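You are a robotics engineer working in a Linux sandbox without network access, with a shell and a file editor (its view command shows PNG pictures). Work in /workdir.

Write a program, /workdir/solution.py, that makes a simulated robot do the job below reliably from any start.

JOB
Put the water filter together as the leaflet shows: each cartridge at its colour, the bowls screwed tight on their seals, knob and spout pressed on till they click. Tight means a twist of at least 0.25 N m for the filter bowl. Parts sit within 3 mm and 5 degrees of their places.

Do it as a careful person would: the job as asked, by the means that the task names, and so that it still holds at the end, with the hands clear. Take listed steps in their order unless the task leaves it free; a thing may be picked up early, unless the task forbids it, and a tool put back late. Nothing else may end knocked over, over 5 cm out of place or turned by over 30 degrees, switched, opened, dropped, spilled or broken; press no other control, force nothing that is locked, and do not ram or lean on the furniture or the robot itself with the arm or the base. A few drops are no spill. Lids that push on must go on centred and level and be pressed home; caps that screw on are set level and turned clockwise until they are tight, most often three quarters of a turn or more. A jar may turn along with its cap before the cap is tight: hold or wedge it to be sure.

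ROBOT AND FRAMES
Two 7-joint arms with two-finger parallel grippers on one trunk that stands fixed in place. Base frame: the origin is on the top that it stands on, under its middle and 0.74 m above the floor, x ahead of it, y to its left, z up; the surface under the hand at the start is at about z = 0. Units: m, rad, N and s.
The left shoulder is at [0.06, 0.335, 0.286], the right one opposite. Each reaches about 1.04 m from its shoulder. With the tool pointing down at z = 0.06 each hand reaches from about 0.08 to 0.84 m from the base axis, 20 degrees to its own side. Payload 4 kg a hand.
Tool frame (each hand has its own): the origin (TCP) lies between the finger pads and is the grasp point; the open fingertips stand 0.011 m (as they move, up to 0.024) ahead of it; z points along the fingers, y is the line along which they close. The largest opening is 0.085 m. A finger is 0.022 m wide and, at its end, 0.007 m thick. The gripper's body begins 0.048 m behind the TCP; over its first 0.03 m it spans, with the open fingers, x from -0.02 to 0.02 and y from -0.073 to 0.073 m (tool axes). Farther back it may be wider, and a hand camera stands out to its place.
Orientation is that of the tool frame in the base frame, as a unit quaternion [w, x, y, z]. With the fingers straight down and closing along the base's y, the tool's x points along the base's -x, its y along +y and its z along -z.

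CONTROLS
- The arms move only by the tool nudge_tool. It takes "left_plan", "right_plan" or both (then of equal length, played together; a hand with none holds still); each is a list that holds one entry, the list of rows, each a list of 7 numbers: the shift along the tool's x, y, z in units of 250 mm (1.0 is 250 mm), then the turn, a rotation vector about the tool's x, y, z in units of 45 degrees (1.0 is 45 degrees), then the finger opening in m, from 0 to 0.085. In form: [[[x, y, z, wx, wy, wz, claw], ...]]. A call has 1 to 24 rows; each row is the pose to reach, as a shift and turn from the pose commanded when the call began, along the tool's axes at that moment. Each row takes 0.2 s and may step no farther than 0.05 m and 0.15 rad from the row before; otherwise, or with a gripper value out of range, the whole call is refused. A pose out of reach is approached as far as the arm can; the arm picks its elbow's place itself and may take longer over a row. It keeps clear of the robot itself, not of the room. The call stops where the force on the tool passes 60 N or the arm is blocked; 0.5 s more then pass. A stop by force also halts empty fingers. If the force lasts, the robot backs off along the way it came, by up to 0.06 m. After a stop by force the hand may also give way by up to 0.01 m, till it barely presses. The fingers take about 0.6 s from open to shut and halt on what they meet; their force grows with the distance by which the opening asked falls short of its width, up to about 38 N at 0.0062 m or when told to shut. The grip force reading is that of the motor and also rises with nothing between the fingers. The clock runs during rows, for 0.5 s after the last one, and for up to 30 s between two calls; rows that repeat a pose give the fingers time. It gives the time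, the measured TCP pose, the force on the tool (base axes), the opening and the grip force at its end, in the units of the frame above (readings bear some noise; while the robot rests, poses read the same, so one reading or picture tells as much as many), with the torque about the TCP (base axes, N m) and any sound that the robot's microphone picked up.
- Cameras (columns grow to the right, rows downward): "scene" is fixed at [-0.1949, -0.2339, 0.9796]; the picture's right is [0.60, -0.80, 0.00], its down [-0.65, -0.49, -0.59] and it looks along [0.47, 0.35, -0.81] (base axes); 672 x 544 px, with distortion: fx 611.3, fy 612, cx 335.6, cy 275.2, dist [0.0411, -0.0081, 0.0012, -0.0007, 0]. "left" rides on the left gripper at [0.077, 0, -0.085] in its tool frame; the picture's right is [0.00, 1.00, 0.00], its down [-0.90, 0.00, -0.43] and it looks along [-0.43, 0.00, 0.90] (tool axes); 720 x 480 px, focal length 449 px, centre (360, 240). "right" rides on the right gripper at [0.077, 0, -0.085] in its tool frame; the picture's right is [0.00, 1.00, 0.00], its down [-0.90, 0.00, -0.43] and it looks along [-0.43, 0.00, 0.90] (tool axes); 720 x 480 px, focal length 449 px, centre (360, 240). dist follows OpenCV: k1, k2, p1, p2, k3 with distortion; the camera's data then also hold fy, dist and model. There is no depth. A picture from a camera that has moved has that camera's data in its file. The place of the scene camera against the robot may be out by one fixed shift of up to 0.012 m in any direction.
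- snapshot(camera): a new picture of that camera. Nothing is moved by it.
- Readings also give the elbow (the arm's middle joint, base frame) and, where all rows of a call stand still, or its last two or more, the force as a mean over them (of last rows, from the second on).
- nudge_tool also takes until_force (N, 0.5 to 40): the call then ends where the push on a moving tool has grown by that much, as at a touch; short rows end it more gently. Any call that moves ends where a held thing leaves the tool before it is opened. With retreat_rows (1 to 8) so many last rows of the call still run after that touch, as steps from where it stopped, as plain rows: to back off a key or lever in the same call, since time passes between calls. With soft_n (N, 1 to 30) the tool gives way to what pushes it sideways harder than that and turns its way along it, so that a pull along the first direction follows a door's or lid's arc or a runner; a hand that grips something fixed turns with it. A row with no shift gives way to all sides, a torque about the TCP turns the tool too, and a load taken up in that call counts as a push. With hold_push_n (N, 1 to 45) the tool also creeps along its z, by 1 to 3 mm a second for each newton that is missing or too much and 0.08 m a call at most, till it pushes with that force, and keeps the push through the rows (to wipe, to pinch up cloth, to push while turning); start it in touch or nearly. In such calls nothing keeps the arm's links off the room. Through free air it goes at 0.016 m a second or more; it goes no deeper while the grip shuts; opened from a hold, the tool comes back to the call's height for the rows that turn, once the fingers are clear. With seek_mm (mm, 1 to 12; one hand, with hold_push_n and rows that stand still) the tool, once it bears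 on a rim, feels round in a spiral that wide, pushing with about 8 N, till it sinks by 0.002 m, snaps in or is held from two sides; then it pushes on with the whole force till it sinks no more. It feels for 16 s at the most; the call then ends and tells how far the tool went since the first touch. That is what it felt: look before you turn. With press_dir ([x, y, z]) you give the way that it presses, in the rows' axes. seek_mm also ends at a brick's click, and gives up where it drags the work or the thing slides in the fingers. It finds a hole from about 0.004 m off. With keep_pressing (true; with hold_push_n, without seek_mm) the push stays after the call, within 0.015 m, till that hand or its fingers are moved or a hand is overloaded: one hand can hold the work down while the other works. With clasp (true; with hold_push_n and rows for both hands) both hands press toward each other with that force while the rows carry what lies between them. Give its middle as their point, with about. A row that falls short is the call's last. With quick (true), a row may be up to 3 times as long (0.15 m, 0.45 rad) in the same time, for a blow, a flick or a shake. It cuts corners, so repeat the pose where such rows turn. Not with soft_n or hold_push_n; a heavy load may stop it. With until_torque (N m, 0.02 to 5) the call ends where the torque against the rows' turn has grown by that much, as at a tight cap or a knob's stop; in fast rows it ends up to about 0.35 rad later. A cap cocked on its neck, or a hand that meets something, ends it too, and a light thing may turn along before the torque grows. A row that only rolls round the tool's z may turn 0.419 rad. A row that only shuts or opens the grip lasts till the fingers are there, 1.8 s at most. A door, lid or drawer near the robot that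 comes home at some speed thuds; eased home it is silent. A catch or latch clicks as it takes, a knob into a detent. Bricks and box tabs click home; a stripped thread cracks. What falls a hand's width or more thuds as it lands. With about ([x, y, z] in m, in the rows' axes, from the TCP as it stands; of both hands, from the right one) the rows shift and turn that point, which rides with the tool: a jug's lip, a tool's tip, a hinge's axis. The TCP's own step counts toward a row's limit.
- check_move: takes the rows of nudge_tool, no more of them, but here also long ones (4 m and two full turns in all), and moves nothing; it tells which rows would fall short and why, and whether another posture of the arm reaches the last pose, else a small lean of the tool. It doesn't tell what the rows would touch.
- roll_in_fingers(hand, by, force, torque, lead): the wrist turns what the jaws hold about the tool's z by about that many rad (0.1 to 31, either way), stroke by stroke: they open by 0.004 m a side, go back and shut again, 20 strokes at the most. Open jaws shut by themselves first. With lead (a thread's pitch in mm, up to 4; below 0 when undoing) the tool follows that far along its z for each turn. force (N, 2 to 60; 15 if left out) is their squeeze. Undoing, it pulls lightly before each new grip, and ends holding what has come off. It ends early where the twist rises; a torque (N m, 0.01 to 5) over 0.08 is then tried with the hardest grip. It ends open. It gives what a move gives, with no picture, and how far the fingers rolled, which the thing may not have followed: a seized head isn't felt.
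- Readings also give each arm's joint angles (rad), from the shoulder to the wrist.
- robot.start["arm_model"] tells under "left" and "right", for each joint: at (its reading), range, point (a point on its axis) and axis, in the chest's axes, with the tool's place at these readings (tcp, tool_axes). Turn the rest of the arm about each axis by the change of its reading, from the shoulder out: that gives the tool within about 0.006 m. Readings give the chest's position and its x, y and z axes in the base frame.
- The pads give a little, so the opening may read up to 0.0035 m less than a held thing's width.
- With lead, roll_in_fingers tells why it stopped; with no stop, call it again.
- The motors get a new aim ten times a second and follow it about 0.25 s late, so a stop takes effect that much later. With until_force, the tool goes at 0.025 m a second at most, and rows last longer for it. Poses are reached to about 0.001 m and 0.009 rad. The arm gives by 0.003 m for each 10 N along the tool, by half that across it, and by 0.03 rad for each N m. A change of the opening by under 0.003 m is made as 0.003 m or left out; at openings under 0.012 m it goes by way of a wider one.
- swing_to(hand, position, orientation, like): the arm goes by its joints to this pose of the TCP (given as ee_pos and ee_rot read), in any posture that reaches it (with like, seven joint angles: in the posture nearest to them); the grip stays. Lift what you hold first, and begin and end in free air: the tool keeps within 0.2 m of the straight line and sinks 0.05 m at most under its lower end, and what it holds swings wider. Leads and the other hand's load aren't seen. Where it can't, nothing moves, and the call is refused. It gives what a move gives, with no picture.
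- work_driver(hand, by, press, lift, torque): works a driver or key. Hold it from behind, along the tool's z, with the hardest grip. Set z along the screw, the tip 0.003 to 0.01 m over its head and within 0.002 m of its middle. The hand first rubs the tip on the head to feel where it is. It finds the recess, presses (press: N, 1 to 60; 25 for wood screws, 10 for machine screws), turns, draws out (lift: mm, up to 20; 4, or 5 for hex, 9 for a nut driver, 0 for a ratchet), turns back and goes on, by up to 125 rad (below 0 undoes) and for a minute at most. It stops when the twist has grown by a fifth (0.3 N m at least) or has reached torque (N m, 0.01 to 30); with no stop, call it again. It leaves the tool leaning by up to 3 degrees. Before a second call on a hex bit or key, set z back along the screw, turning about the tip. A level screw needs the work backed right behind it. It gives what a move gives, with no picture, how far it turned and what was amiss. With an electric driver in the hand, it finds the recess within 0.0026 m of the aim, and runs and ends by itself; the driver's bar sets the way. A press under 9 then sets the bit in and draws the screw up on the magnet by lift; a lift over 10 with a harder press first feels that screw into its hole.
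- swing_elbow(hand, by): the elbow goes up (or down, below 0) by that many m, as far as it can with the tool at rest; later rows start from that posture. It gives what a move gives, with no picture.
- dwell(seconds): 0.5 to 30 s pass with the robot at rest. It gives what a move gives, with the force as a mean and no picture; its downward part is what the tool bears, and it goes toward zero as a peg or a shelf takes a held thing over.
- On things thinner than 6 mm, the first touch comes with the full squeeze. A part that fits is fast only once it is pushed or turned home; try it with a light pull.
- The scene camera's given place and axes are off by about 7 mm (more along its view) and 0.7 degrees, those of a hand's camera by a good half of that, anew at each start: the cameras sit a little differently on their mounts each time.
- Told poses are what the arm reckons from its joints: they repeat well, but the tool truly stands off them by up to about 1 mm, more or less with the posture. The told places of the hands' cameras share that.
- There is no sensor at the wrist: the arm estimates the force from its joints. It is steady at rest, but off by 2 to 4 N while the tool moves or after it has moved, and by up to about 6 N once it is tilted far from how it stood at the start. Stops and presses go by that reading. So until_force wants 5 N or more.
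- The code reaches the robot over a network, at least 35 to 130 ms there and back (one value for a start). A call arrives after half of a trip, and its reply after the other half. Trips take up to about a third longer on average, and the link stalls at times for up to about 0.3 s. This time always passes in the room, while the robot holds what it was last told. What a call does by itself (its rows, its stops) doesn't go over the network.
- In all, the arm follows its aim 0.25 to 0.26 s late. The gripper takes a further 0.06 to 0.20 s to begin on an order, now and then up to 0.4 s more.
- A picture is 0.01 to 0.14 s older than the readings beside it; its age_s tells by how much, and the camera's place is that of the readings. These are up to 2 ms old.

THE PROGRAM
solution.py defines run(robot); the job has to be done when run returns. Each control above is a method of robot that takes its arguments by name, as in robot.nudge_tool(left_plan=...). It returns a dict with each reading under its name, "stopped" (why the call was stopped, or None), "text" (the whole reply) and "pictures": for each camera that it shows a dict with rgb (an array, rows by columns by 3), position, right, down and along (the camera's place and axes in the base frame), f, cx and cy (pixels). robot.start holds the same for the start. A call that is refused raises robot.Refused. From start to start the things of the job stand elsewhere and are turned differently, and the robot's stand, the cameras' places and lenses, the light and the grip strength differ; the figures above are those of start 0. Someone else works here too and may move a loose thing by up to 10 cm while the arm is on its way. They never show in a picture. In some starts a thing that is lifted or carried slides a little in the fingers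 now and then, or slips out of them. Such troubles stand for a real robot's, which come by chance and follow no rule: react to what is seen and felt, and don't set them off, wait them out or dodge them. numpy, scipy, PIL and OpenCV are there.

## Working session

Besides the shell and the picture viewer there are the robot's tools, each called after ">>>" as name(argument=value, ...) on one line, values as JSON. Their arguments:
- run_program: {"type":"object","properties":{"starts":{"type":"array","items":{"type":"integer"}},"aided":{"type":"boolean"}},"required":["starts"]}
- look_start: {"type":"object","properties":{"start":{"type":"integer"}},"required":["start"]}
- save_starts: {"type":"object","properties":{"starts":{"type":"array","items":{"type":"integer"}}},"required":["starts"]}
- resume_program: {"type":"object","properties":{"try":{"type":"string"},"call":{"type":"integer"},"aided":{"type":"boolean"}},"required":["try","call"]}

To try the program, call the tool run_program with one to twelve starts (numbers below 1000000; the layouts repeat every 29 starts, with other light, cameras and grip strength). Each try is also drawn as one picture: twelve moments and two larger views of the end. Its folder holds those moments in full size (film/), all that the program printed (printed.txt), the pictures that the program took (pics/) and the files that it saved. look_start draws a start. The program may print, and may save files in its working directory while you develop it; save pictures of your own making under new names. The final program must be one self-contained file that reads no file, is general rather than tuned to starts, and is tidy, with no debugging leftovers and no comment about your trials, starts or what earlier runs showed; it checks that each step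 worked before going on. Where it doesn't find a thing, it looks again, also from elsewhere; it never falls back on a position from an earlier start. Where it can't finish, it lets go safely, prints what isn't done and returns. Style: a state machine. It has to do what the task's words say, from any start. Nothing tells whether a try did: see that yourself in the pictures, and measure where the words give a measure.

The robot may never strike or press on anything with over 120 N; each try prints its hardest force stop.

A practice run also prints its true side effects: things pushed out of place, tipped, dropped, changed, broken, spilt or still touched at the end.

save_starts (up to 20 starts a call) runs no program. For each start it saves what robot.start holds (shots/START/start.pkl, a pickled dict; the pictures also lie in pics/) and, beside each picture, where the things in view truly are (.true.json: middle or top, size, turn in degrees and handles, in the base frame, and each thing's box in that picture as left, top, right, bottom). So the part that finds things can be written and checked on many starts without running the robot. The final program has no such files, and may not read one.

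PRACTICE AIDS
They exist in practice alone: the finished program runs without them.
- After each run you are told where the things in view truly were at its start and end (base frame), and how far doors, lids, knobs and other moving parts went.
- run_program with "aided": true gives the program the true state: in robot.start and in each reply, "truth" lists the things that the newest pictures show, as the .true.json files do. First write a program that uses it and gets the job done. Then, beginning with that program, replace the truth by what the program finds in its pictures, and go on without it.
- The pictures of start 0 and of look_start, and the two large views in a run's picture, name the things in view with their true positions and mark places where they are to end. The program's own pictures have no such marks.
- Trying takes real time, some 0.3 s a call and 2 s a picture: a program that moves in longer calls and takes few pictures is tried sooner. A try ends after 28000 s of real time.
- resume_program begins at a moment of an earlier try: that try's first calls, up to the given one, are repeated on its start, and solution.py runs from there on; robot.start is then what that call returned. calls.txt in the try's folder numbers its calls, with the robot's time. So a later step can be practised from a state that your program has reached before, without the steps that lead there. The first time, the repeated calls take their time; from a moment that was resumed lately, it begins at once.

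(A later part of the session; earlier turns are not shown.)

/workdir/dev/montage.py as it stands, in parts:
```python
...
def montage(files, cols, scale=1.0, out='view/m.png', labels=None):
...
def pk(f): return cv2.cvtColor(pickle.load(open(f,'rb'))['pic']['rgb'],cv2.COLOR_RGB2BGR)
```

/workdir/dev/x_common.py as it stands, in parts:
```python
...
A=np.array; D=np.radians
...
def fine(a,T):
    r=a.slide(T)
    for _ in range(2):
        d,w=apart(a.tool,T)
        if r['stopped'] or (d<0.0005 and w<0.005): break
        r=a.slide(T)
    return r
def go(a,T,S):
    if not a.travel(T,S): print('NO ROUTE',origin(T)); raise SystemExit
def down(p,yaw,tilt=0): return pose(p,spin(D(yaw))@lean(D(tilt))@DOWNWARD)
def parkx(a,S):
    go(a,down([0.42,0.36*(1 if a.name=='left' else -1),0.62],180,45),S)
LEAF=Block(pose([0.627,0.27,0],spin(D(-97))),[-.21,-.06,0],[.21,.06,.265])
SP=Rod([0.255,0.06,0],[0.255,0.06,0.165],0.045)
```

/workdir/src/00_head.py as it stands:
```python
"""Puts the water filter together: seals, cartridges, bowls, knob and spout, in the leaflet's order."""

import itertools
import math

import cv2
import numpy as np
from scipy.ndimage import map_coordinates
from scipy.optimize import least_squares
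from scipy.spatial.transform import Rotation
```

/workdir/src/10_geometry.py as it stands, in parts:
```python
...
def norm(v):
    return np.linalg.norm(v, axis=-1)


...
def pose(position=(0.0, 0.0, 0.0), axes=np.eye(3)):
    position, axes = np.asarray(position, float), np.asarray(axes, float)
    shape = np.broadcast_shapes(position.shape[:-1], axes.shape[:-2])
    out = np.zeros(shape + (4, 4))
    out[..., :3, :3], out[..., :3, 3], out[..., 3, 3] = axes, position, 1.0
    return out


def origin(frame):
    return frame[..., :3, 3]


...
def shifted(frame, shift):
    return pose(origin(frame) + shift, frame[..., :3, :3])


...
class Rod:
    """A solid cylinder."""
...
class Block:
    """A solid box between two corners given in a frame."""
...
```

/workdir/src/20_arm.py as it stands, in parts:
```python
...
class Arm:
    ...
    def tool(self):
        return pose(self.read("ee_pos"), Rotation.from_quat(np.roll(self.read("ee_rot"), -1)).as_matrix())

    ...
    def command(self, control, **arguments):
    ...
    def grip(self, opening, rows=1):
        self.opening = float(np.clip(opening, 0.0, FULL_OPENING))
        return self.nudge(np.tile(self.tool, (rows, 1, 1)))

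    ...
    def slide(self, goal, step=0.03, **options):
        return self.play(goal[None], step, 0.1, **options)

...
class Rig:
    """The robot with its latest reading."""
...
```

```bash
cd /workdir && cat dev/x_common.py dev/x_run.py dev/xb.sh dev/fake.py dev/montage.py
```

```text
import pickle
A=np.array; D=np.radians
def rep(a,r,tag=''):
    if r is None: r=a.rig.reading
    h=a.name
    extra=[l.split(';')[0][:300] if l.startswith('stopped in') else l[:400] for l in r['text'].split('\n') if not l.startswith(('left_','right_','chest','clock','left joints','right joints'))]
    print('%6.1f'%r['clock'],tag,(origin(a.tool)*1000).round(1).tolist(),'F',r[h+'_contact_force'],'T',r[h+'_torque'],'w',r[h+'_grip_width'],r[h+'_finger_force'],'q7',r[h+'_joint angles'][6],extra or '')
    return r
def snap(a,name,cam=None):
    r=a.rig.robot.snapshot(camera=cam or a.name); p=r['pictures'][cam or a.name]
    pickle.dump(dict(pic=p,truth=r.get('truth'),last={k:v for k,v in a.rig.reading.items() if k not in('pictures',)}),open(name+'_%s00.pkl'%a.name[0],'wb'))
    return r
def truth(a,name,near=None):
    r=a.rig.robot.snapshot(camera=a.name)
    print('     truth',[(t['name'][:5],t['centre'],t['yaw'],t['tilt']) for t in r.get('truth',[]) if name in t['name'] and norm(A(t['centre'])-origin(a.tool))<0.13])
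def fine(a,T):
    r=a.slide(T)
    for _ in range(2):
        d,w=apart(a.tool,T)
        if r['stopped'] or (d<0.0005 and w<0.005): break
        r=a.slide(T)
    return r
def go(a,T,S):
    if not a.travel(T,S): print('NO ROUTE',origin(T)); raise SystemExit
def down(p,yaw,tilt=0): return pose(p,spin(D(yaw))@lean(D(tilt))@DOWNWARD)
def parkx(a,S):
    go(a,down([0.42,0.36*(1 if a.name=='left' else -1),0.62],180,45),S)
LEAF=Block(pose([0.627,0.27,0],spin(D(-97))),[-.21,-.06,0],[.21,.06,.265])
SP=Rod([0.255,0.06,0],[0.255,0.06,0.165],0.045)
def run(robot):
    rig=Rig(robot); L,R=rig.arms['left'],rig.arms['right']
    S=[LEAF,SP,Rod([0.177,0.42,0],[0.177,0.42,0.104],0.02),Block(pose(),[0.34,0,0],[0.445,0.38,0.056])]
    parkx(L,S); rep(L,None,'parked')
    a=R; NECK=[[0.395,0.3276],[0.3949,0.2396],[0.3948,0.1515]]
    for k,(s,w,yaw,tilt) in [(2,([0.2512,0.1592],0.056,-90,0)),(1,([0.2472,0.2391],0.054,-90,0)),(0,([0.2435,0.3192],0.056,180,-22))]:
        if k==0: parkx(R,S); a=L
        n=NECK[k]; a.opening=0.072
        G=down([0,0,0],yaw,tilt)@pose([0,0,-[0.0110,0.0085,0.0115][k]]); at=lambda xy,z: shifted(G,xy+[z])
        go(a,at(s,0.08),S); fine(a,at(s,0.0225)); a.grip(0.062)
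        rep(a,a.grip(w),'grip'); rep(a,a.slide(at(s,0.08),0.015),'lift'); snap(a,'sealC%d'%k); truth(a,'seal')
        go(a,at(n,0.075),S[:2]); fine(a,at(n,0.06)); snap(a,'sealD%d'%k); truth(a,'seal')
        rep(a,a.slide(at(n,0.040),0.003,until_force=6),'set'); snap(a,'sealE%d'%k); truth(a,'seal')
        a.grip(0.07); a.slide(at(n,0.1)); truth(a,'seal')
    for k,(s,yaw,tilt,yaw2) in enumerate([([0.452,0.5065],-90,0,-90),([0.3256,0.5724],-90,0,-90),([0.177,0.4197],-150,-30,180)]):
        n=NECK[k]; a.opening=0.06
        go(a,down(s+[0.17],yaw,tilt),S); fine(a,down(s+[0.09],yaw,tilt))
        rep(a,a.grip(0.03),'grip'); rep(a,a.slide(down(s+[0.26],yaw,tilt)),'lift'); snap(a,'cartC%d'%k)
        if a.width<0.032: snap(a,'drop'); continue
        if k==2: tilt=-30; yaw2=10
        go(a,down(n+[0.26],yaw2,tilt),S[:2]); fine(a,down(n+[0.16],yaw2,tilt))
        rep(a,a.slide(down(n+[0.115],yaw2,tilt),0.003,until_force=6),'set')
        a.grip(0.06); a.slide(down(n+[0.26],yaw2,tilt))
    parkx(L,S); a=R
    S=[LEAF,SP,Block(pose(),[0.34,0,0],[0.445,0.38,0.056]),Block(pose(),[0.37,0.13,0],[0.42,0.35,0.14])]
    a.opening=0.085
    B=pose([0.413,-0.061,0.0285],spin(D(4))@lean(np.pi/2))@pose([0,0,-0.0535])
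    G=pose([0,0,0.085],spin(np.pi)@lean(D(80))@DOWNWARD)
    go(a,raised(B@G,0.1),S); fine(a,B@G); rep(a,a.grip(0.05),'grip'); rep(a,a.slide(raised(B@G,0.15)),'lift'); snap(a,'bowlC'); truth(a,'bowl')
    B2=pose([0.55,-0.1,0.0],spin(D(25)))
    go(a,raised(B2@G,0.04),S); print(a.joints); truth(a,'bowl'); snap(a,'bowlD')
    rep(a,a.slide(raised(B2@G,-0.004),0.003,until_force=6),'set'); truth(a,'bowl')
    a.grip(0.085); a.slide(a.tool@pose([0,0,-0.08])); snap(a,'bowlE'); truth(a,'bowl')
    go(a,down([0.55,-0.1,0.2],-90),S+[Rod([0.55,-0.1,0],[0.55,-0.1,0.107],0.03)]); snap(a,'bowlF'); truth(a,'bowl')
cd /workdir; cat src/00_head.py src/10_geometry.py src/20_arm.py dev/x_common.py dev/x_run.py > solution.py
import pickle,sys,glob,time
def lib(parts=None):
    ns={'__name__':'lib'}
    import types
    m=types.ModuleType('lib'); sys.modules['lib']=m
    for f in sorted(glob.glob('/workdir/src/[0-9]*.py')):
        exec(compile(open(f).read(),f,'exec'),m.__dict__)
    return m
class Fake:
    class Refused(Exception): pass
    def __init__(s,i): s.start=pickle.load(open(f'/workdir/shots/{i}/start.pkl','rb'))
import sys, numpy as np, cv2
def montage(files, cols, scale=1.0, out='view/m.png', labels=None):
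    ims=[cv2.imread(f) if isinstance(f,str) else f for f in files]
    ims=[cv2.resize(i,None,fx=scale,fy=scale,interpolation=cv2.INTER_AREA if scale<1 else cv2.INTER_CUBIC) for i in ims]
    h=max(i.shape[0] for i in ims); w=max(i.shape[1] for i in ims)
    rows=(len(ims)+cols-1)//cols
    M=np.zeros((rows*h,cols*w,3),np.uint8)
    for k,i in enumerate(ims):
        r,c=divmod(k,cols); M[r*h:r*h+i.shape[0],c*w:c*w+i.shape[1]]=i
        if labels: cv2.putText(M,str(labels[k]),(c*w+4,r*h+16),0,0.55,(0,255,255),2)
    cv2.imwrite(out,M)
import pickle,glob
def pk(f): return cv2.cvtColor(pickle.load(open(f,'rb'))['pic']['rgb'],cv2.COLOR_RGB2BGR)
```

```bash
cd /workdir && cat runs/009_start29/printed.txt | cut -c1-260 | head -70; ls runs/009_start29 runs/005_start0 runs/004_start0 runs/003_start0; python3 -c "
import sys; sys.path.insert(0,'dev')
from montage import *
fs=sorted(glob.glob('runs/009_start29/seal[CDE]*.pkl'))
print(fs)
montage([pk(f) for f in fs],3,0.6,'view/m.png',[f.split('/')[-1] for f in fs])"
```

```text
   6.3 parked [420.1, 359.9, 619.9] F [0.6, 1.3, 0.4] T [-0.02, -0.02, -0.05] w 0.0852 0.1 q7 -0.091 
  15.2 grip [250.8, 159.4, 33.9] F [-0.5, -0.2, -1.0] T [0.08, 0.19, -0.23] w 0.058 5.3 q7 0.433 
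  16.4 lift [250.9, 159.8, 66.7] F [0.4, -0.1, -0.1] T [0.16, 0.24, -0.07] w 0.056 0.1 q7 0.419 ['stopped in row 3 (right hand): the held thing left the tool']
     truth [('rubbe', [0.248, 0.239, 0.023], -87.0, 0), ('rubbe', [0.251, 0.159, 0.023], -88.0, 0)]
     truth []
  23.6 set [394.8, 151.0, 53.2] F [-0.7, -0.8, 3.2] T [0.12, -0.09, 0.04] w 0.0564 0.0 q7 0.627 ['stopped in row 7 (right hand): the force on the tool changed by as much as was asked']
     truth []
     truth []
  32.0 grip [246.7, 239.2, 30.9] F [0.3, -0.4, -0.5] T [0.19, 0.3, -0.01] w 0.058 14.2 q7 0.335 
  33.3 lift [247.7, 238.5, 79.2] F [0.7, 0.9, -1.5] T [-0.12, 0.41, -0.14] w 0.054 1.3 q7 0.347 ['stopped in row 4 (right hand): the held thing left the tool']
     truth [('rubbe', [0.244, 0.319, 0.023], -87.0, 0), ('rubbe', [0.247, 0.239, 0.023], -88.0, 1), ('rubbe', [0.251, 0.159, 0.023], -88.0, 0)]
     truth []
  40.4 set [394.3, 240.2, 53.5] F [-0.9, -0.1, 1.3] T [-0.03, 0.1, -0.18] w 0.0532 0.2 q7 0.536 ['stopped in row 7 (right hand): the force on the tool changed by as much as was asked']
     truth []
     truth []
  57.3 grip [247.6, 319.5, 32.7] F [1.3, -1.3, 0.3] T [0.31, 0.16, 0.06] w 0.0588 10.3 q7 0.363 
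  58.4 lift [247.8, 319.8, 65.3] F [-0.8, -1.0, -0.3] T [0.11, -0.16, -0.25] w 0.0552 0.0 q7 0.3 ['stopped in row 3 (left hand): the held thing left the tool']
     truth [('rubbe', [0.244, 0.32, 0.023], -87.0, 0), ('rubbe', [0.247, 0.239, 0.023], -88.0, 0)]
     truth []
  65.3 set [399.5, 327.2, 56.6] F [0.5, 0.2, 1.5] T [-0.02, 0.05, -0.04] w 0.0552 0.6 q7 0.279 ['stopped in row 7 (left hand): the force on the tool changed by as much as was asked']
     truth []
     truth []
  75.8 grip [451.7, 506.8, 89.6] F [-0.1, -0.3, 0.5] T [0.22, -0.01, 0.0] w 0.0348 22.0 q7 -0.531 
  77.6 lift [452.5, 506.3, 260.6] F [0.9, -0.4, -0.1] T [0.32, 0.2, 0.07] w 0.0348 21.7 q7 -0.771 
  86.5 set [394.8, 327.7, 123.9] F [0.1, 0.8, 1.1] T [0.06, -0.15, -0.07] w 0.0348 21.3 q7 -1.037 ['stopped in row 15 (left hand): the force on the tool changed by as much as was asked']
  96.4 grip [326.0, 572.5, 90.0] F [-0.2, -1.3, 1.1] T [0.17, -0.08, 0.0] w 0.0356 26.1 q7 -0.195 
  98.7 lift [324.0, 572.9, 260.6] F [0.9, -0.1, -0.7] T [0.17, 0.11, -0.08] w 0.0356 22.9 q7 -0.529 
 108.2 set [395.0, 239.5, 124.1] F [0.6, -0.5, 0.1] T [0.12, 0.15, 0.03] w 0.0356 23.2 q7 -1.353 ['stopped in row 14 (left hand): the force on the tool changed by as much as was asked']
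 118.2 grip [177.0, 419.7, 90.3] F [0.3, -1.9, 0.5] T [0.25, 0.07, -0.28] w 0.034 22.3 q7 0.365 
 120.0 lift [176.5, 419.4, 259.8] F [0.6, -0.6, -1.4] T [0.11, 0.14, -0.26] w 0.034 22.2 q7 0.126 
 134.1 set [395.5, 152.2, 124.5] F [1.0, 0.8, 1.2] T [-0.12, 0.25, 0.0] w 0.034 21.9 q7 0.911 ['stopped in row 15 (left hand): the force on the tool changed by as much as was asked']
 153.1 grip [445.2, -59.4, 29.0] F [-1.4, 0.4, 0.7] T [-0.07, 0.1, -0.2] w 0.056 28.5 q7 -0.321 
 155.5 lift [443.8, -58.7, 177.7] F [0.8, -0.2, -0.2] T [0.07, 0.25, -0.12] w 0.056 29.1 q7 -0.389 
     truth [('filte', [0.411, -0.06, 0.177], 93.0, 90)]
[ 0.215  1.194 -0.269  2.468  0.077 -1.883  0.293]
     truth [('filte', [0.553, -0.1, 0.094], 114.0, 1)]
 165.1 set [549.5, -99.6, 85.6] F [1.5, -0.1, 3.3] T [0.12, 0.66, 0.27] w 0.056 29.2 q7 0.293 ['stopped in row 16 (right hand): the force on the tool changed by as much as was asked']
     truth [('filte', [0.551, -0.099, 0.054], 115.0, 0)]
     truth [('filte', [0.551, -0.099, 0.054], 115.0, 0)]
NO ROUTE [ 0.55 -0.1   0.2 ]
runs/003_start0:
bowl0.pkl
bowl1.pkl
bowl2.pkl
calls.txt
film
film.png
head0.pkl
head1.pkl
head2.pkl
leaf0.pkl
leaf1.pkl
pics
printed.txt
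solution.py

runs/004_start0:
J.pkl
board_l11.pkl
board_l12.pkl
board_l13.pkl
board_l14.pkl
board_l15.pkl
calls.txt
cart_l16.pkl
cart_l17.pkl
film
film.png
head_l00.pkl
head_l01.pkl
head_l02.pkl
head_l03.pkl
head_l04.pkl
head_l05.pkl
head_l06.pkl
head_l07.pkl
head_l08.pkl
head_l09.pkl
head_l10.pkl
pics
printed.txt
solution.py
spout_r18.pkl
spout_r19.pkl

runs/005_start0:
calls.txt
cartA0_l00.pkl
cartA1_l00.pkl
cartA2_l00.pkl
cartC0_l00.pkl
cartC1_l00.pkl
cartC2_l00.pkl
cartD0_l00.pkl
cartD1_l00.pkl
cartD2_l00.pkl
cartF0_l00.pkl
cartF1_l00.pkl
cartF2_l00.pkl
film
film.png
fing00_l00.pkl
fing34_l00.pkl
fing58_l00.pkl
fing85_l00.pkl
pics
printed.txt
sealA0_l00.pkl
sealA1_l00.pkl
sealA2_l00.pkl
sealB0_l00.pkl
sealB1_l00.pkl
sealB2_l00.pkl
sealC0_l00.pkl
sealC1_l00.pkl
sealC2_l00.pkl
sealD0_l00.pkl
sealD1_l00.pkl
sealD2_l00.pkl
sealE0_l00.pkl
sealE1_l00.pkl
sealE2_l00.pkl
sealF0_l00.pkl
sealF1_l00.pkl
sealF2_l00.pkl
solution.py

runs/009_start29:
bowlC_r00.pkl
bowlD_r00.pkl
bowlE_r00.pkl
calls.txt
cartC0_l00.pkl
cartC1_l00.pkl
cartC2_l00.pkl
film
film.png
pics
printed.txt
sealC0_l00.pkl
sealC1_r00.pkl
sealC2_r00.pkl
sealD0_l00.pkl
sealD1_r00.pkl
sealD2_r00.pkl
sealE0_l00.pkl
sealE1_r00.pkl
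sealE2_r00.pkl
solution.py
['runs/009_start29/sealC0_l00.pkl', 'runs/009_start29/sealC1_r00.pkl', 'runs/009_start29/sealC2_r00.pkl', 'runs/009_start29/sealD0_l00.pkl', 'runs/009_start29/sealD1_r00.pkl', 'runs/009_start29/sealD2_r00.pkl', 'runs/009_start29/sealE0_l00.pkl', 'runs/009_start29/sealE1_r00.pkl', 'runs/009_start29/sealE2_r00.pkl']
```

View /workdir/view/m.png

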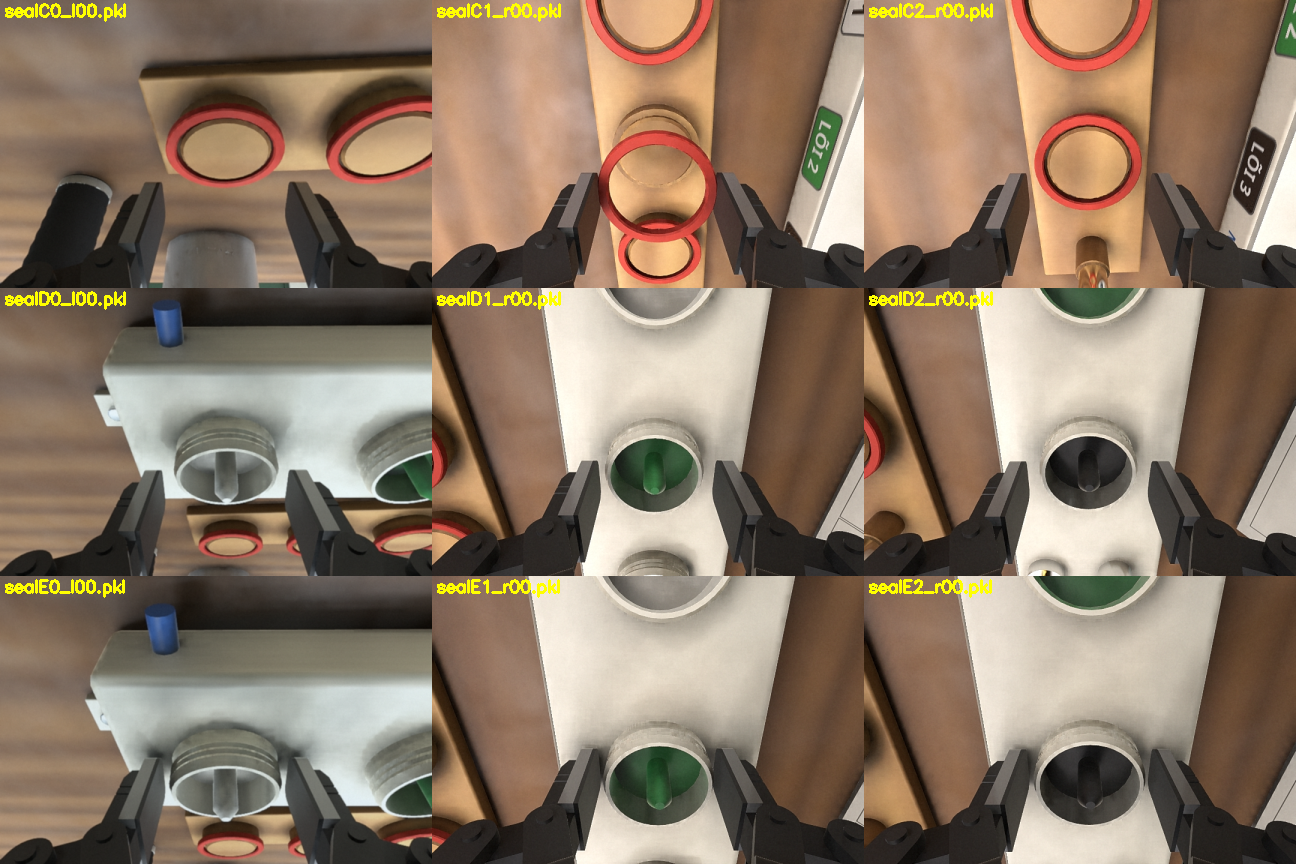

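View /workdir/start0/pics/000_scene.png

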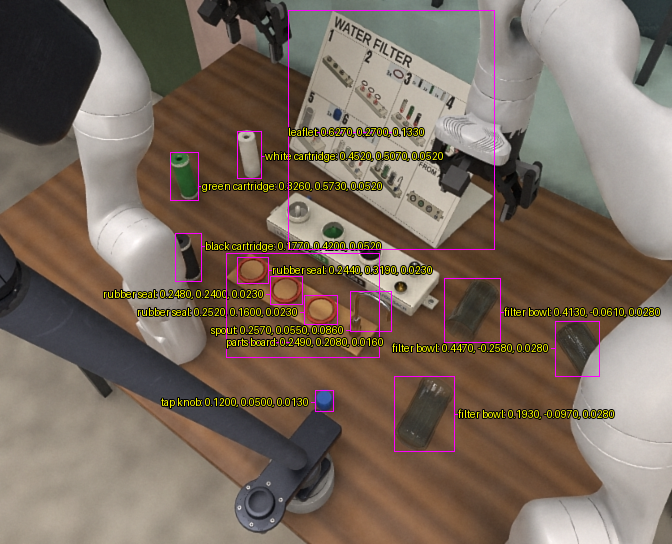

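```bash
cd /workdir && cat > dev/x_run.py <<'EOF'
def run(robot):
    rig=Rig(robot); L,R=rig.arms['left'],rig.arms['right']
    S=[LEAF,SP,Rod([0.177,0.42,0],[0.177,0.42,0.104],0.02),Block(pose(),[0.34,0,0],[0.445,0.38,0.056])]
    parkx(L,S)
    a=R
    def st(tag):
        r=robot.snapshot(camera='right')
        t=[t for t in r.get('truth',[]) if 'seal' in t['name'] and norm(A(t['centre'])[:2]-origin(a.tool)[:2])<0.04]
        print('   ',tag,'tcp z %.1f'%(a.tool[2,3]*1000),'w',a.width,a.squeeze,[(x['centre'],x['tilt']) for x in t], rig.reading['stopped'] or '')
    s=[0.2472,0.2391]
    G=down([0,0,0],-90,0); at=lambda z: shifted(G,s+[z])
    a.opening=0.072
    go(a,at(0.08),S)
    for z,w in [(0.030,0.054),(0.030,0.0),(0.030,0.0565),(0.036,0.05)]:
        print('TRY',z,w)
        fine(a,at(z)); a.grip(0.062); a.grip(w); st('grip')
        a.command('dwell',seconds=2); st('dwell')
        a.slide(at(z+0.002)); st('up2')
        a.command('dwell',seconds=2); st('dwell')
        a.slide(at(z+0.008)); st('up8')
        a.command('dwell',seconds=2); st('dwell')
        a.slide(at(z+0.02)); st('up20')
        a.slide(at(z+0.05)); st('up50')
        a.command('dwell',seconds=2); st('dwell')
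        a.slide(at(z+0.002),0.01); a.grip(0.072); st('open'); a.slide(at(0.06))
EOF
bash dev/xb.sh
```

```text
(no output)
```

>>> run_program(starts=[58], aided=true)

```text
start 58: the program ran to its end; ended at 105 s after 109 calls; force stops 0; side effects: none; picture: runs/010_start58/film.png
truly, at the start (base frame, m): rubber seal middle [0.244, 0.319, 0.023], turned -87.0 degrees; white cartridge middle [0.453, 0.507, 0.052], turned -85.0 degrees; rubber seal middle [0.248, 0.239, 0.023], turned -87.0 degrees; green cartridge middle [0.326, 0.573, 0.052], turned 80.0 degrees; rubber seal middle [0.252, 0.16, 0.023], turned -87.0 degrees; filter bowl middle [0.193, -0.097, 0.028], turned -83.0 degrees; filter bowl middle [0.413, -0.061, 0.028], turned 94.0 degrees; filter bowl middle [0.447, -0.258, 0.028], turned 146.0 degrees; spout middle [0.257, 0.055, 0.086], turned 3.0 degrees; tap knob middle [0.12, 0.05, 0.013], turned 103.0 degrees; leaflet middle [0.627, 0.27, 0.133], turned -97.0 degrees; parts board middle [0.249, 0.208, 0.016], turned -87.0 degrees
truly, at the end (base frame, m): rubber seal middle [0.246, 0.327, 0.023], turned -90.0 degrees; white cartridge middle [0.453, 0.507, 0.052], turned -85.0 degrees; rubber seal middle [0.252, 0.246, 0.023], turned -97.0 degrees; green cartridge middle [0.326, 0.573, 0.052], turned 80.0 degrees; rubber seal middle [0.247, 0.167, 0.023], turned -90.0 degrees; filter bowl middle [0.193, -0.097, 0.028], turned -83.0 degrees; filter bowl middle [0.413, -0.061, 0.028], turned 94.0 degrees; filter bowl middle [0.447, -0.258, 0.028], turned 146.0 degrees; spout middle [0.247, 0.063, 0.086], turned 0.0 degrees; tap knob middle [0.12, 0.05, 0.013], turned 103.0 degrees; parts board middle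 [0.247, 0.215, 0.016], turned -90.0 degrees; leaflet middle [0.627, 0.27, 0.133], turned -97.0 degrees
measured one
    dwell tcp z 38.6 w 0.0579 13.9 [([0.247, 0.24, 0.025], 1)] 
    up20 tcp z 49.9 w 0.0541 0.0 [([0.247, 0.239, 0.023], 0)] stopped in row 1 (right hand): the held thing left the tool; the commanded pose is now the measured one
    up50 tcp z 79.7 w 0.0541 0.0 [([0.247, 0.239, 0.023], 0)] 
    dwell tcp z 79.6 w 0.0544 0.1 [([0.247, 0.239, 0.023], 0)] 
    open tcp z 44.6 w 0.0723 0.0 [([0.247, 0.239, 0.023], 0)] 
TRY 0.03 0.0
    grip tcp z 29.9 w 0.0576 47.5 [([0.247, 0.239, 0.022], 0)] 
    dwell tcp z 29.9 w 0.0576 47.0 [([0.247, 0.239, 0.022], 0)] 
    up2 tcp z 31.2 w 0.0576 47.6 [([0.247, 0.239, 0.024], 0)] 
    dwell tcp z 31.2 w 0.0576 47.7 [([0.247, 0.239, 0.024], 0)] 
    up8 tcp z 37.2 w 0.0512 46.6 [([0.248, 0.238, 0.03], 5)] 
    dwell tcp z 44.3 w 0.0429 9.6 [([0.248, 0.233, 0.028], 24)] 
    up20 tcp z 44.1 w 0.0573 47.9 [([0.247, 0.227, 0.026], 23)] 
    up50 tcp z 79.4 w 0.0 35.8 [([0.247, 0.23, 0.022], 20)] stopped in row 2 (right hand): the held thing left the tool; the commanded pose is now the measured one
    dwell tcp z 79.7 w 0.0 35.8 [([0.247, 0.232, 0.022], 19)] 
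    open tcp z 48.5 w 0.072 0.1 [([0.262, 0.241, 0.023], 20)] 
TRY 0.03 0.0565
    grip tcp z 32.5 w 0.0584 1.8 [([0.249, 0.242, 0.022], 12)] 
    dwell tcp z 32.4 w 0.0584 1.9 [([0.249, 0.242, 0.022], 12)] 
    up2 tcp z 32.0 w 0.0589 3.5 [([0.249, 0.242, 0.022], 13)] 
    dwell tcp z 31.8 w 0.0592 4.0 [([0.249, 0.242, 0.022], 13)] 
    up8 tcp z 36.3 w 0.0579 0.1 [([0.253, 0.242, 0.022], 12)] 
    dwell tcp z 36.6 w 0.0579 0.6 [([0.253, 0.242, 0.022], 12)] 
    up20 tcp z 49.3 w 0.0563 0.2 [([0.253, 0.242, 0.022], 13)] 
    up50 tcp z 79.9 w 0.0563 0.0 [([0.253, 0.242, 0.022], 13)] 
    dwell tcp z 79.8 w 0.0563 0.0 [([0.253, 0.242, 0.022], 13)] 
    open tcp z 37.7 w 0.0723 0.0 [([0.251, 0.246, 0.023], 17)] 
TRY 0.036 0.05
    grip tcp z 37.3 w 0.0509 1.5 [([0.253, 0.246, 0.024], 23)] 
    dwell tcp z 37.2 w 0.0509 1.7 [([0.253, 0.246, 0.024], 23)] 
    up2 tcp z 37.4 w 0.0504 0.6 [([0.253, 0.246, 0.023], 22)] 
    dwell tcp z 37.4 w 0.0509 0.8 [([0.253, 0.246, 0.023], 22)] 
    up8 tcp z 43.4 w 0.0504 0.0 [([0.252, 0.246, 0.023], 22)] 
    dwell tcp z 43.3 w 0.0504 0.2 [([0.252, 0.246, 0.023], 22)] 
    up20 tcp z 55.9 w 0.0504 0.1 [([0.252, 0.246, 0.023], 22)] 
    up50 tcp z 86.8 w 0.0504 0.0 [([0.252, 0.246, 0.023], 22)] 
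    dwell tcp z 86.5 w 0.0504 0.0 [([0.252, 0.246, 0.023], 22)] 
    open tcp z 37.7 w 0.0728 0.0 [([0.252, 0.246, 0.023], 21)]
```

```bash
cd /workdir && head -12 runs/010_start58/printed.txt; ls runs/010_start58/pics | head -40; cat runs/010_start58/calls.txt | head -50 | cut -c1-200
```

```text
TRY 0.03 0.054
    grip tcp z 29.9 w 0.0579 13.9 [([0.247, 0.24, 0.023], 0)] 
    dwell tcp z 29.9 w 0.0579 13.9 [([0.247, 0.24, 0.023], 0)] 
    up2 tcp z 31.8 w 0.0579 13.5 [([0.248, 0.239, 0.025], 1)] 
    dwell tcp z 31.4 w 0.0579 13.1 [([0.248, 0.239, 0.024], 0)] 
    up8 tcp z 38.7 w 0.0544 0.5 [([0.247, 0.24, 0.024], 0)] stopped in row 1 (right hand): the held thing left the tool; the commanded pose is now the measured one
    dwell tcp z 38.6 w 0.0579 13.9 [([0.247, 0.24, 0.025], 1)] 
    up20 tcp z 49.9 w 0.0541 0.0 [([0.247, 0.239, 0.023], 0)] stopped in row 1 (right hand): the held thing left the tool; the commanded pose is now the measured one
    up50 tcp z 79.7 w 0.0541 0.0 [([0.247, 0.239, 0.023], 0)] 
    dwell tcp z 79.6 w 0.0544 0.1 [([0.247, 0.239, 0.023], 0)] 
    open tcp z 44.6 w 0.0723 0.0 [([0.247, 0.239, 0.023], 0)] 
TRY 0.03 0.0
000_left.json
000_left.png
000_right.json
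000_right.png
000_scene.json
000_scene.png
013_right.json
013_right.png
015_right.json
015_right.png
018_right.json
018_right.png
020_right.json
020_right.png
022_right.json
022_right.png
025_right.json
025_right.png
027_right.json
027_right.png
029_right.json
029_right.png
031_right.json
031_right.png
035_right.json
035_right.png
043_right.json
043_right.png
045_right.json
045_right.png
048_right.json
048_right.png
050_right.json
050_right.png
052_right.json
052_right.png
055_right.json
055_right.png
057_right.json
057_right.png
1 0.1 s check_move
2 3.3 s nudge_tool
3 6.4 s nudge_tool
4 6.5 s check_move
5 9.7 s nudge_tool
6 10.6 s nudge_tool
7 11.4 s nudge_tool
8 12.2 s nudge_tool
9 13.3 s nudge_tool
10 14.5 s nudge_tool
11 14.6 s snapshot
12 17.1 s dwell
13 17.2 s snapshot
14 18.0 s nudge_tool
15 18.0 s snapshot
16 20.6 s dwell
17 20.7 s snapshot
18 21.5 s nudge_tool
19 21.6 s snapshot
20 24.2 s dwell
21 24.2 s snapshot
22 25.3 s nudge_tool
23 25.3 s snapshot
24 26.3 s nudge_tool
25 26.4 s snapshot
26 28.9 s dwell
27 29.0 s snapshot
28 30.6 s nudge_tool
29 32.4 s nudge_tool
30 32.5 s snapshot
31 33.3 s nudge_tool
32 34.0 s nudge_tool
33 34.8 s nudge_tool
34 35.6 s nudge_tool
35 36.5 s nudge_tool
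36 38.0 s nudge_tool
37 38.0 s snapshot
38 40.8 s dwell
39 40.8 s snapshot
40 41.8 s nudge_tool
41 41.8 s snapshot
42 44.4 s dwell
43 44.5 s snapshot
44 45.8 s nudge_tool
45 45.9 s snapshot
46 48.4 s dwell
47 48.5 s snapshot
48 50.0 s nudge_tool
49 50.1 s snapshot
50 51.1 s nudge_tool
```

```bash
cd /workdir && python3 -c "
import sys; sys.path.insert(0,'dev')
from montage import *
fs=sorted(glob.glob('runs/010_start58/pics/*_right.png'))[1:21]
ims=[cv2.imread(f)[180:480,180:540] for f in fs]
montage(ims,5,0.8,'view/m.png',[f.split('/')[-1][:3] for f in fs])"
```

```text
(no output)
```

View /workdir/view/m.png

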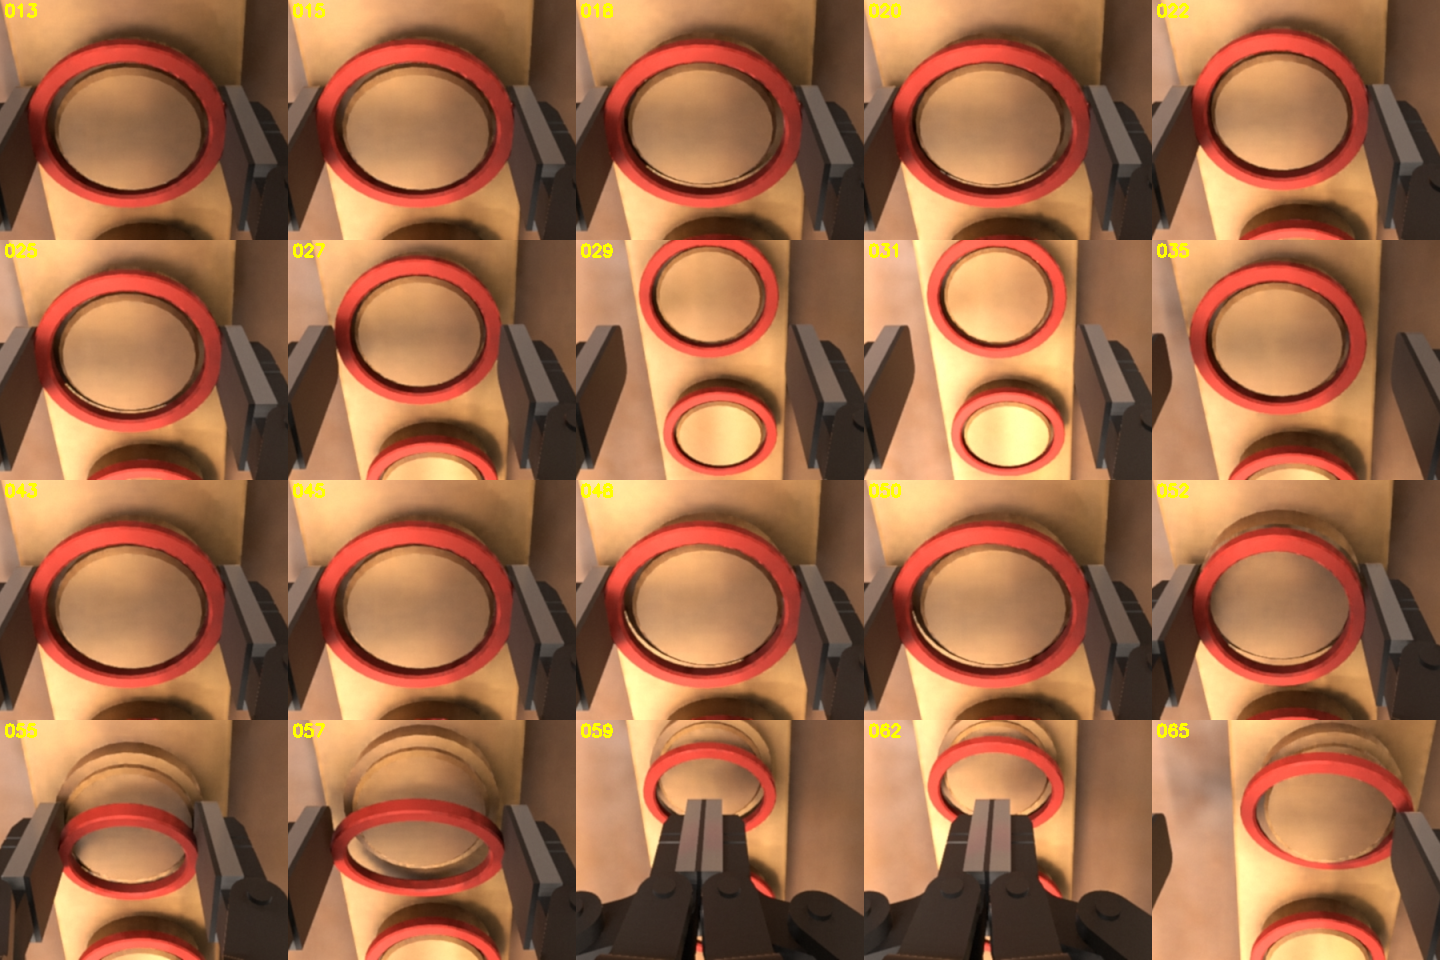

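```bash
cd /workdir && cat > dev/x_run.py <<'EOF'
def run(robot):
    rig=Rig(robot); L,R=rig.arms['left'],rig.arms['right']
    S=[LEAF,SP,Rod([0.177,0.42,0],[0.177,0.42,0.104],0.02),Block(pose(),[0.34,0,0],[0.445,0.38,0.056])]
    parkx(L,S)
    a=R
    def st(tag):
        r=robot.snapshot(camera='right')
        t=[t for t in r.get('truth',[]) if 'seal' in t['name'] and norm(A(t['centre'])[:2]-origin(a.tool)[:2])<0.04]
        print('   ',tag,'tcp z %.1f'%(a.tool[2,3]*1000),'w',a.width,a.squeeze,[(x['centre'],x['tilt']) for x in t], (rig.reading['stopped'] or '')[:20])
    s=[0.2475,0.2394]
    G=down([0,0,0],-90,0); at=lambda z: shifted(G,s+[z])
    a.opening=0.072
    go(a,at(0.08),S)
    out=[]
    for w in [0.058,0.0578,0.0576,0.0574,0.0572,0.057,0.057,0.057,0.0568]:
        a.grip(0.062); a.grip(w); out.append((w,a.width,a.squeeze))
    print(out)
    a.grip(0.072)
    z=0.032
    fine(a,at(z))
    out=[]
    for w in [0.059,0.0586,0.0582,0.058,0.0578,0.0576,0.0574,0.0572,0.057,0.057,0.0568,0.0564]:
        a.grip(0.063); a.grip(w); out.append((w,a.width,a.squeeze))
    print(out)
    for w,more in [(0.0578,0),(0.0574,0),(0.057,0),(0.0566,0),(0.0575,0.003)]:
        print('TRY',z,w)
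        fine(a,at(z)); a.grip(0.063); a.grip(w); print('    grip',a.width,a.squeeze)
        a.slide(at(z+0.012),0.003); st('up12')
        if more: a.grip(w-more-0.0001); st('more')
        a.command('dwell',seconds=3); st('dwell')
        a.slide(at(z+0.002),0.005); a.grip(0.072)
EOF
bash dev/xb.sh
```

```text
(no output)
```

>>> run_program(starts=[58], aided=true)

```text
start 58: the program ran to its end; ended at 115 s after 108 calls; force stops 0; side effects: none; picture: runs/011_start58/film.png
truly, at the start (base frame, m): rubber seal middle [0.244, 0.319, 0.023], turned -87.0 degrees; white cartridge middle [0.453, 0.507, 0.052], turned -85.0 degrees; rubber seal middle [0.248, 0.239, 0.023], turned -87.0 degrees; green cartridge middle [0.326, 0.573, 0.052], turned 80.0 degrees; rubber seal middle [0.252, 0.16, 0.023], turned -87.0 degrees; filter bowl middle [0.193, -0.097, 0.028], turned -83.0 degrees; filter bowl middle [0.413, -0.061, 0.028], turned 94.0 degrees; filter bowl middle [0.447, -0.258, 0.028], turned 146.0 degrees; spout middle [0.257, 0.055, 0.086], turned 3.0 degrees; tap knob middle [0.12, 0.05, 0.013], turned 103.0 degrees; leaflet middle [0.627, 0.27, 0.133], turned -97.0 degrees; parts board middle [0.249, 0.208, 0.016], turned -87.0 degrees
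truly, at the end (base frame, m): rubber seal middle [0.241, 0.319, 0.023], turned -87.0 degrees; white cartridge middle [0.453, 0.507, 0.052], turned -85.0 degrees; rubber seal middle [0.253, 0.239, 0.022], turned -89.0 degrees; green cartridge middle [0.326, 0.573, 0.052], turned 80.0 degrees; rubber seal middle [0.25, 0.16, 0.023], turned -87.0 degrees; filter bowl middle [0.193, -0.097, 0.028], turned -83.0 degrees; filter bowl middle [0.413, -0.061, 0.028], turned 94.0 degrees; filter bowl middle [0.447, -0.258, 0.028], turned 146.0 degrees; spout middle [0.256, 0.056, 0.086], turned 3.0 degrees; tap knob middle [0.12, 0.05, 0.013], turned 103.0 degrees; parts board middle [0.247, 0.208, 0.016], turned -87.0 degrees; leaflet middle [0.627, 0.27, 0.133], turned -97.0 degrees
[(0.058, 0.0584, 0.1), (0.0578, 0.0584, 0.0), (0.0576, 0.0584, 0.1), (0.0574, 0.0573, 0.1), (0.0572, 0.0573, 0.0), (0.057, 0.0573, 0.1), (0.057, 0.0573, 0.1), (0.057, 0.0573, 0.0), (0.0568, 0.0573, 0.1)]
[(0.059, 0.0592, 0.2), (0.0586, 0.0592, 0.1), (0.0582, 0.0584, 0.0), (0.058, 0.0584, 0.0), (0.0578, 0.0584, 0.0), (0.0576, 0.0584, 0.1), (0.0574, 0.0579, 2.3), (0.0572, 0.0579, 0.9), (0.057, 0.0576, 3.4), (0.057, 0.0576, 1.1), (0.0568, 0.0576, 3.8), (0.0564, 0.0576, 4.2)]
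TRY 0.032 0.0578
    grip 0.0584 0.1
    up12 tcp z 44.1 w 0.0584 0.0 [([0.247, 0.241, 0.023], 0)] 
    dwell tcp z 43.9 w 0.0584 0.0 [([0.247, 0.241, 0.023], 0)] 
TRY 0.032 0.0574
    grip 0.0576 0.3
    up12 tcp z 44.3 w 0.0576 0.3 [([0.247, 0.241, 0.025], 2)] 
    dwell tcp z 44.3 w 0.0576 0.7 [([0.247, 0.241, 0.024], 2)] 
TRY 0.032 0.057
    grip 0.0576 0.3
    up12 tcp z 44.0 w 0.0576 0.0 [([0.247, 0.241, 0.035], 1)] 
    dwell tcp z 44.0 w 0.0573 0.1 [([0.247, 0.241, 0.035], 1)] 
TRY 0.032 0.0566
    grip 0.0573 3.5
    up12 tcp z 44.2 w 0.0573 1.8 [([0.247, 0.241, 0.026], 0)] 
    dwell tcp z 43.9 w 0.0563 0.0 [([0.253, 0.241, 0.022], 14)] 
TRY 0.032 0.0575
    grip 0.0579 1.6
    up12 tcp z 42.8 w 0.0576 0.0 [([0.253, 0.239, 0.022], 18)] 
    more tcp z 42.7 w 0.0547 0.0 [([0.253, 0.239, 0.022], 18)] 
    dwell tcp z 42.7 w 0.0547 0.0 [([0.253, 0.239, 0.022], 18)]
```

```bash
cd /workdir && cat $(ls -d runs/* | tail -1)/printed.txt
```

```text
[(0.058, 0.0584, 0.1), (0.0578, 0.0584, 0.0), (0.0576, 0.0584, 0.1), (0.0574, 0.0573, 0.1), (0.0572, 0.0573, 0.0), (0.057, 0.0573, 0.1), (0.057, 0.0573, 0.1), (0.057, 0.0573, 0.0), (0.0568, 0.0573, 0.1)]
[(0.059, 0.0592, 0.2), (0.0586, 0.0592, 0.1), (0.0582, 0.0584, 0.0), (0.058, 0.0584, 0.0), (0.0578, 0.0584, 0.0), (0.0576, 0.0584, 0.1), (0.0574, 0.0579, 2.3), (0.0572, 0.0579, 0.9), (0.057, 0.0576, 3.4), (0.057, 0.0576, 1.1), (0.0568, 0.0576, 3.8), (0.0564, 0.0576, 4.2)]
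TRY 0.032 0.0578
    grip 0.0584 0.1
    up12 tcp z 44.1 w 0.0584 0.0 [([0.247, 0.241, 0.023], 0)] 
    dwell tcp z 43.9 w 0.0584 0.0 [([0.247, 0.241, 0.023], 0)] 
TRY 0.032 0.0574
    grip 0.0576 0.3
    up12 tcp z 44.3 w 0.0576 0.3 [([0.247, 0.241, 0.025], 2)] 
    dwell tcp z 44.3 w 0.0576 0.7 [([0.247, 0.241, 0.024], 2)] 
TRY 0.032 0.057
    grip 0.0576 0.3
    up12 tcp z 44.0 w 0.0576 0.0 [([0.247, 0.241, 0.035], 1)] 
    dwell tcp z 44.0 w 0.0573 0.1 [([0.247, 0.241, 0.035], 1)] 
TRY 0.032 0.0566
    grip 0.0573 3.5
    up12 tcp z 44.2 w 0.0573 1.8 [([0.247, 0.241, 0.026], 0)] 
    dwell tcp z 43.9 w 0.0563 0.0 [([0.253, 0.241, 0.022], 14)] 
TRY 0.032 0.0575
    grip 0.0579 1.6
    up12 tcp z 42.8 w 0.0576 0.0 [([0.253, 0.239, 0.022], 18)] 
    more tcp z 42.7 w 0.0547 0.0 [([0.253, 0.239, 0.022], 18)] 
    dwell tcp z 42.7 w 0.0547 0.0 [([0.253, 0.239, 0.022], 18)] 
```

```bash
cd /workdir && cat > dev/x_run.py <<'EOF'
def run(robot):
    rig=Rig(robot); L,R=rig.arms['left'],rig.arms['right']
    S=[LEAF,SP,Rod([0.177,0.42,0],[0.177,0.42,0.104],0.02),Block(pose(),[0.34,0,0],[0.445,0.38,0.056])]
    parkx(L,S)
    a=R
    def st(tag):
        r=robot.snapshot(camera='right')
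        t=[t for t in r.get('truth',[]) if 'seal' in t['name'] and norm(A(t['centre'])[:2]-origin(a.tool)[:2])<0.04]
        print('   ',tag,'tcp z %.1f'%(a.tool[2,3]*1000),'w',a.width,a.squeeze,[(x['centre'],x['tilt']) for x in t], (rig.reading['stopped'] or '')[:20])
    G=down([0,0,0],-90,0)
    NECK=[[0.395,0.3276],[0.3949,0.2396],[0.3948,0.1515]]
    for s,w,n in [([0.2515,0.1596],0.0,NECK[2]),([0.2475,0.2394],0.046,NECK[1]),([0.244,0.319],0.051,NECK[0])]:
        at=lambda z,p=s: shifted(G,p+[z])
        a.opening=0.072
        go(a,at(0.08),S)
        z=0.031
        print('TRY',z,w)
        fine(a,at(z)); a.grip(0.063); a.grip(w); print('    grip',a.width,a.squeeze)
        a.slide(at(z+0.04),0.045); st('up')
        for _ in range(3):
            a.command('dwell',seconds=0.5); print('     ',a.width,a.squeeze)
        st('dwell')
        a.command('dwell',seconds=3); st('dwell')
        if w==0.051: break
        a.slide(at(0.09)); a.slide(at(0.09,n)); st('over')
        for zz in (0.075,0.07,0.066,0.062,0.058):
            a.slide(at(zz,n),0.003,until_force=6); st('down')
        a.grip(0.07); a.slide(at(0.1,n)); st('open')
EOF
bash dev/xb.sh
```

```text
(no output)
```

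>>> run_program(starts=[58], aided=true)

```text
start 58: the program ran to its end; ended at 74 s after 78 calls; force stops 0; side effects: wf board tipped; picture: runs/012_start58/film.png
truly, at the start (base frame, m): rubber seal middle [0.244, 0.319, 0.023], turned -87.0 degrees; white cartridge middle [0.453, 0.507, 0.052], turned -85.0 degrees; rubber seal middle [0.248, 0.239, 0.023], turned -87.0 degrees; green cartridge middle [0.326, 0.573, 0.052], turned 80.0 degrees; rubber seal middle [0.252, 0.16, 0.023], turned -87.0 degrees; filter bowl middle [0.193, -0.097, 0.028], turned -83.0 degrees; filter bowl middle [0.413, -0.061, 0.028], turned 94.0 degrees; filter bowl middle [0.447, -0.258, 0.028], turned 146.0 degrees; spout middle [0.257, 0.055, 0.086], turned 3.0 degrees; tap knob middle [0.12, 0.05, 0.013], turned 103.0 degrees; leaflet middle [0.627, 0.27, 0.133], turned -97.0 degrees; parts board middle [0.249, 0.208, 0.016], turned -87.0 degrees
truly, at the end (base frame, m): rubber seal middle [0.233, 0.351, 0.003], turned -103.0 degrees; white cartridge middle [0.453, 0.507, 0.052], turned -85.0 degrees; rubber seal middle [0.2, 0.182, 0.003], turned 123.0 degrees; green cartridge middle [0.326, 0.573, 0.052], turned 80.0 degrees; rubber seal middle [0.189, 0.205, 0.006], turned -163.0 degrees; filter bowl middle [0.193, -0.097, 0.028], turned -83.0 degrees; filter bowl middle [0.413, -0.061, 0.028], turned 94.0 degrees; filter bowl middle [0.447, -0.258, 0.028], turned 146.0 degrees; spout middle [0.148, 0.098, 0.021], turned 141.0 degrees; tap knob middle [0.12, 0.05, 0.013], turned 103.0 degrees; parts board middle [0.236, 0.236, 0.033], turned -97.0 degrees; leaflet middle [0.627, 0.27, 0.133], turned -97.0 degrees
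TRY 0.031 0.0
    grip 0.0576 47.5
    up tcp z 72.1 w 0.0 20.6 [([0.256, 0.159, 0.027], 5)] stopped in row 1 (ri
      0.0 35.0
      0.0 34.9
      0.0 35.2
    dwell tcp z 72.0 w 0.0 35.2 [([0.257, 0.159, 0.023], 11)] 
    dwell tcp z 72.0 w 0.0 35.0 [([0.257, 0.159, 0.023], 11)] 
    over tcp z 89.1 w 0.0 34.4 [] 
    down tcp z 84.2 w 0.0 34.8 [] stopped in row 5 (ri
    down tcp z 84.2 w 0.0 34.9 [] stopped in row 3 (ri
    down tcp z 84.2 w 0.0 35.0 [] stopped in row 3 (ri
    down tcp z 84.2 w 0.0 35.2 [] stopped in row 3 (ri
    down tcp z 84.2 w 0.0 34.8 [] stopped in row 3 (ri
    open tcp z 99.9 w 0.0704 0.0 [] 
TRY 0.031 0.046
    grip 0.0584 48.4
    up tcp z 70.7 w 0.0512 23.0 [] 
      0.0512 22.6
      0.0512 22.7
      0.0512 22.9
    dwell tcp z 70.7 w 0.0512 22.9 [] 
    dwell tcp z 70.8 w 0.0512 22.9 [] 
    over tcp z 89.5 w 0.0456 0.1 [] stopped in row 5 (ri
    down tcp z 74.5 w 0.0456 0.0 [] 
    down tcp z 70.2 w 0.0456 0.0 [] 
    down tcp z 66.2 w 0.0461 0.4 [] 
    down tcp z 62.7 w 0.0461 1.6 [] 
    down tcp z 57.4 w 0.0461 1.2 [] 
    open tcp z 100.6 w 0.0701 0.0 [] 
TRY 0.031 0.051
    grip 0.0512 0.4
    up tcp z 70.8 w 0.0512 0.0 [([0.233, 0.351, 0.003], 180)] 
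      0.0512 0.2
      0.0512 0.0
      0.0512 0.0
    dwell tcp z 70.3 w 0.0512 0.0 [([0.233, 0.351, 0.003], 180)] 
    dwell tcp z 70.3 w 0.0512 0.1 [([0.233, 0.351, 0.003], 180)]
```

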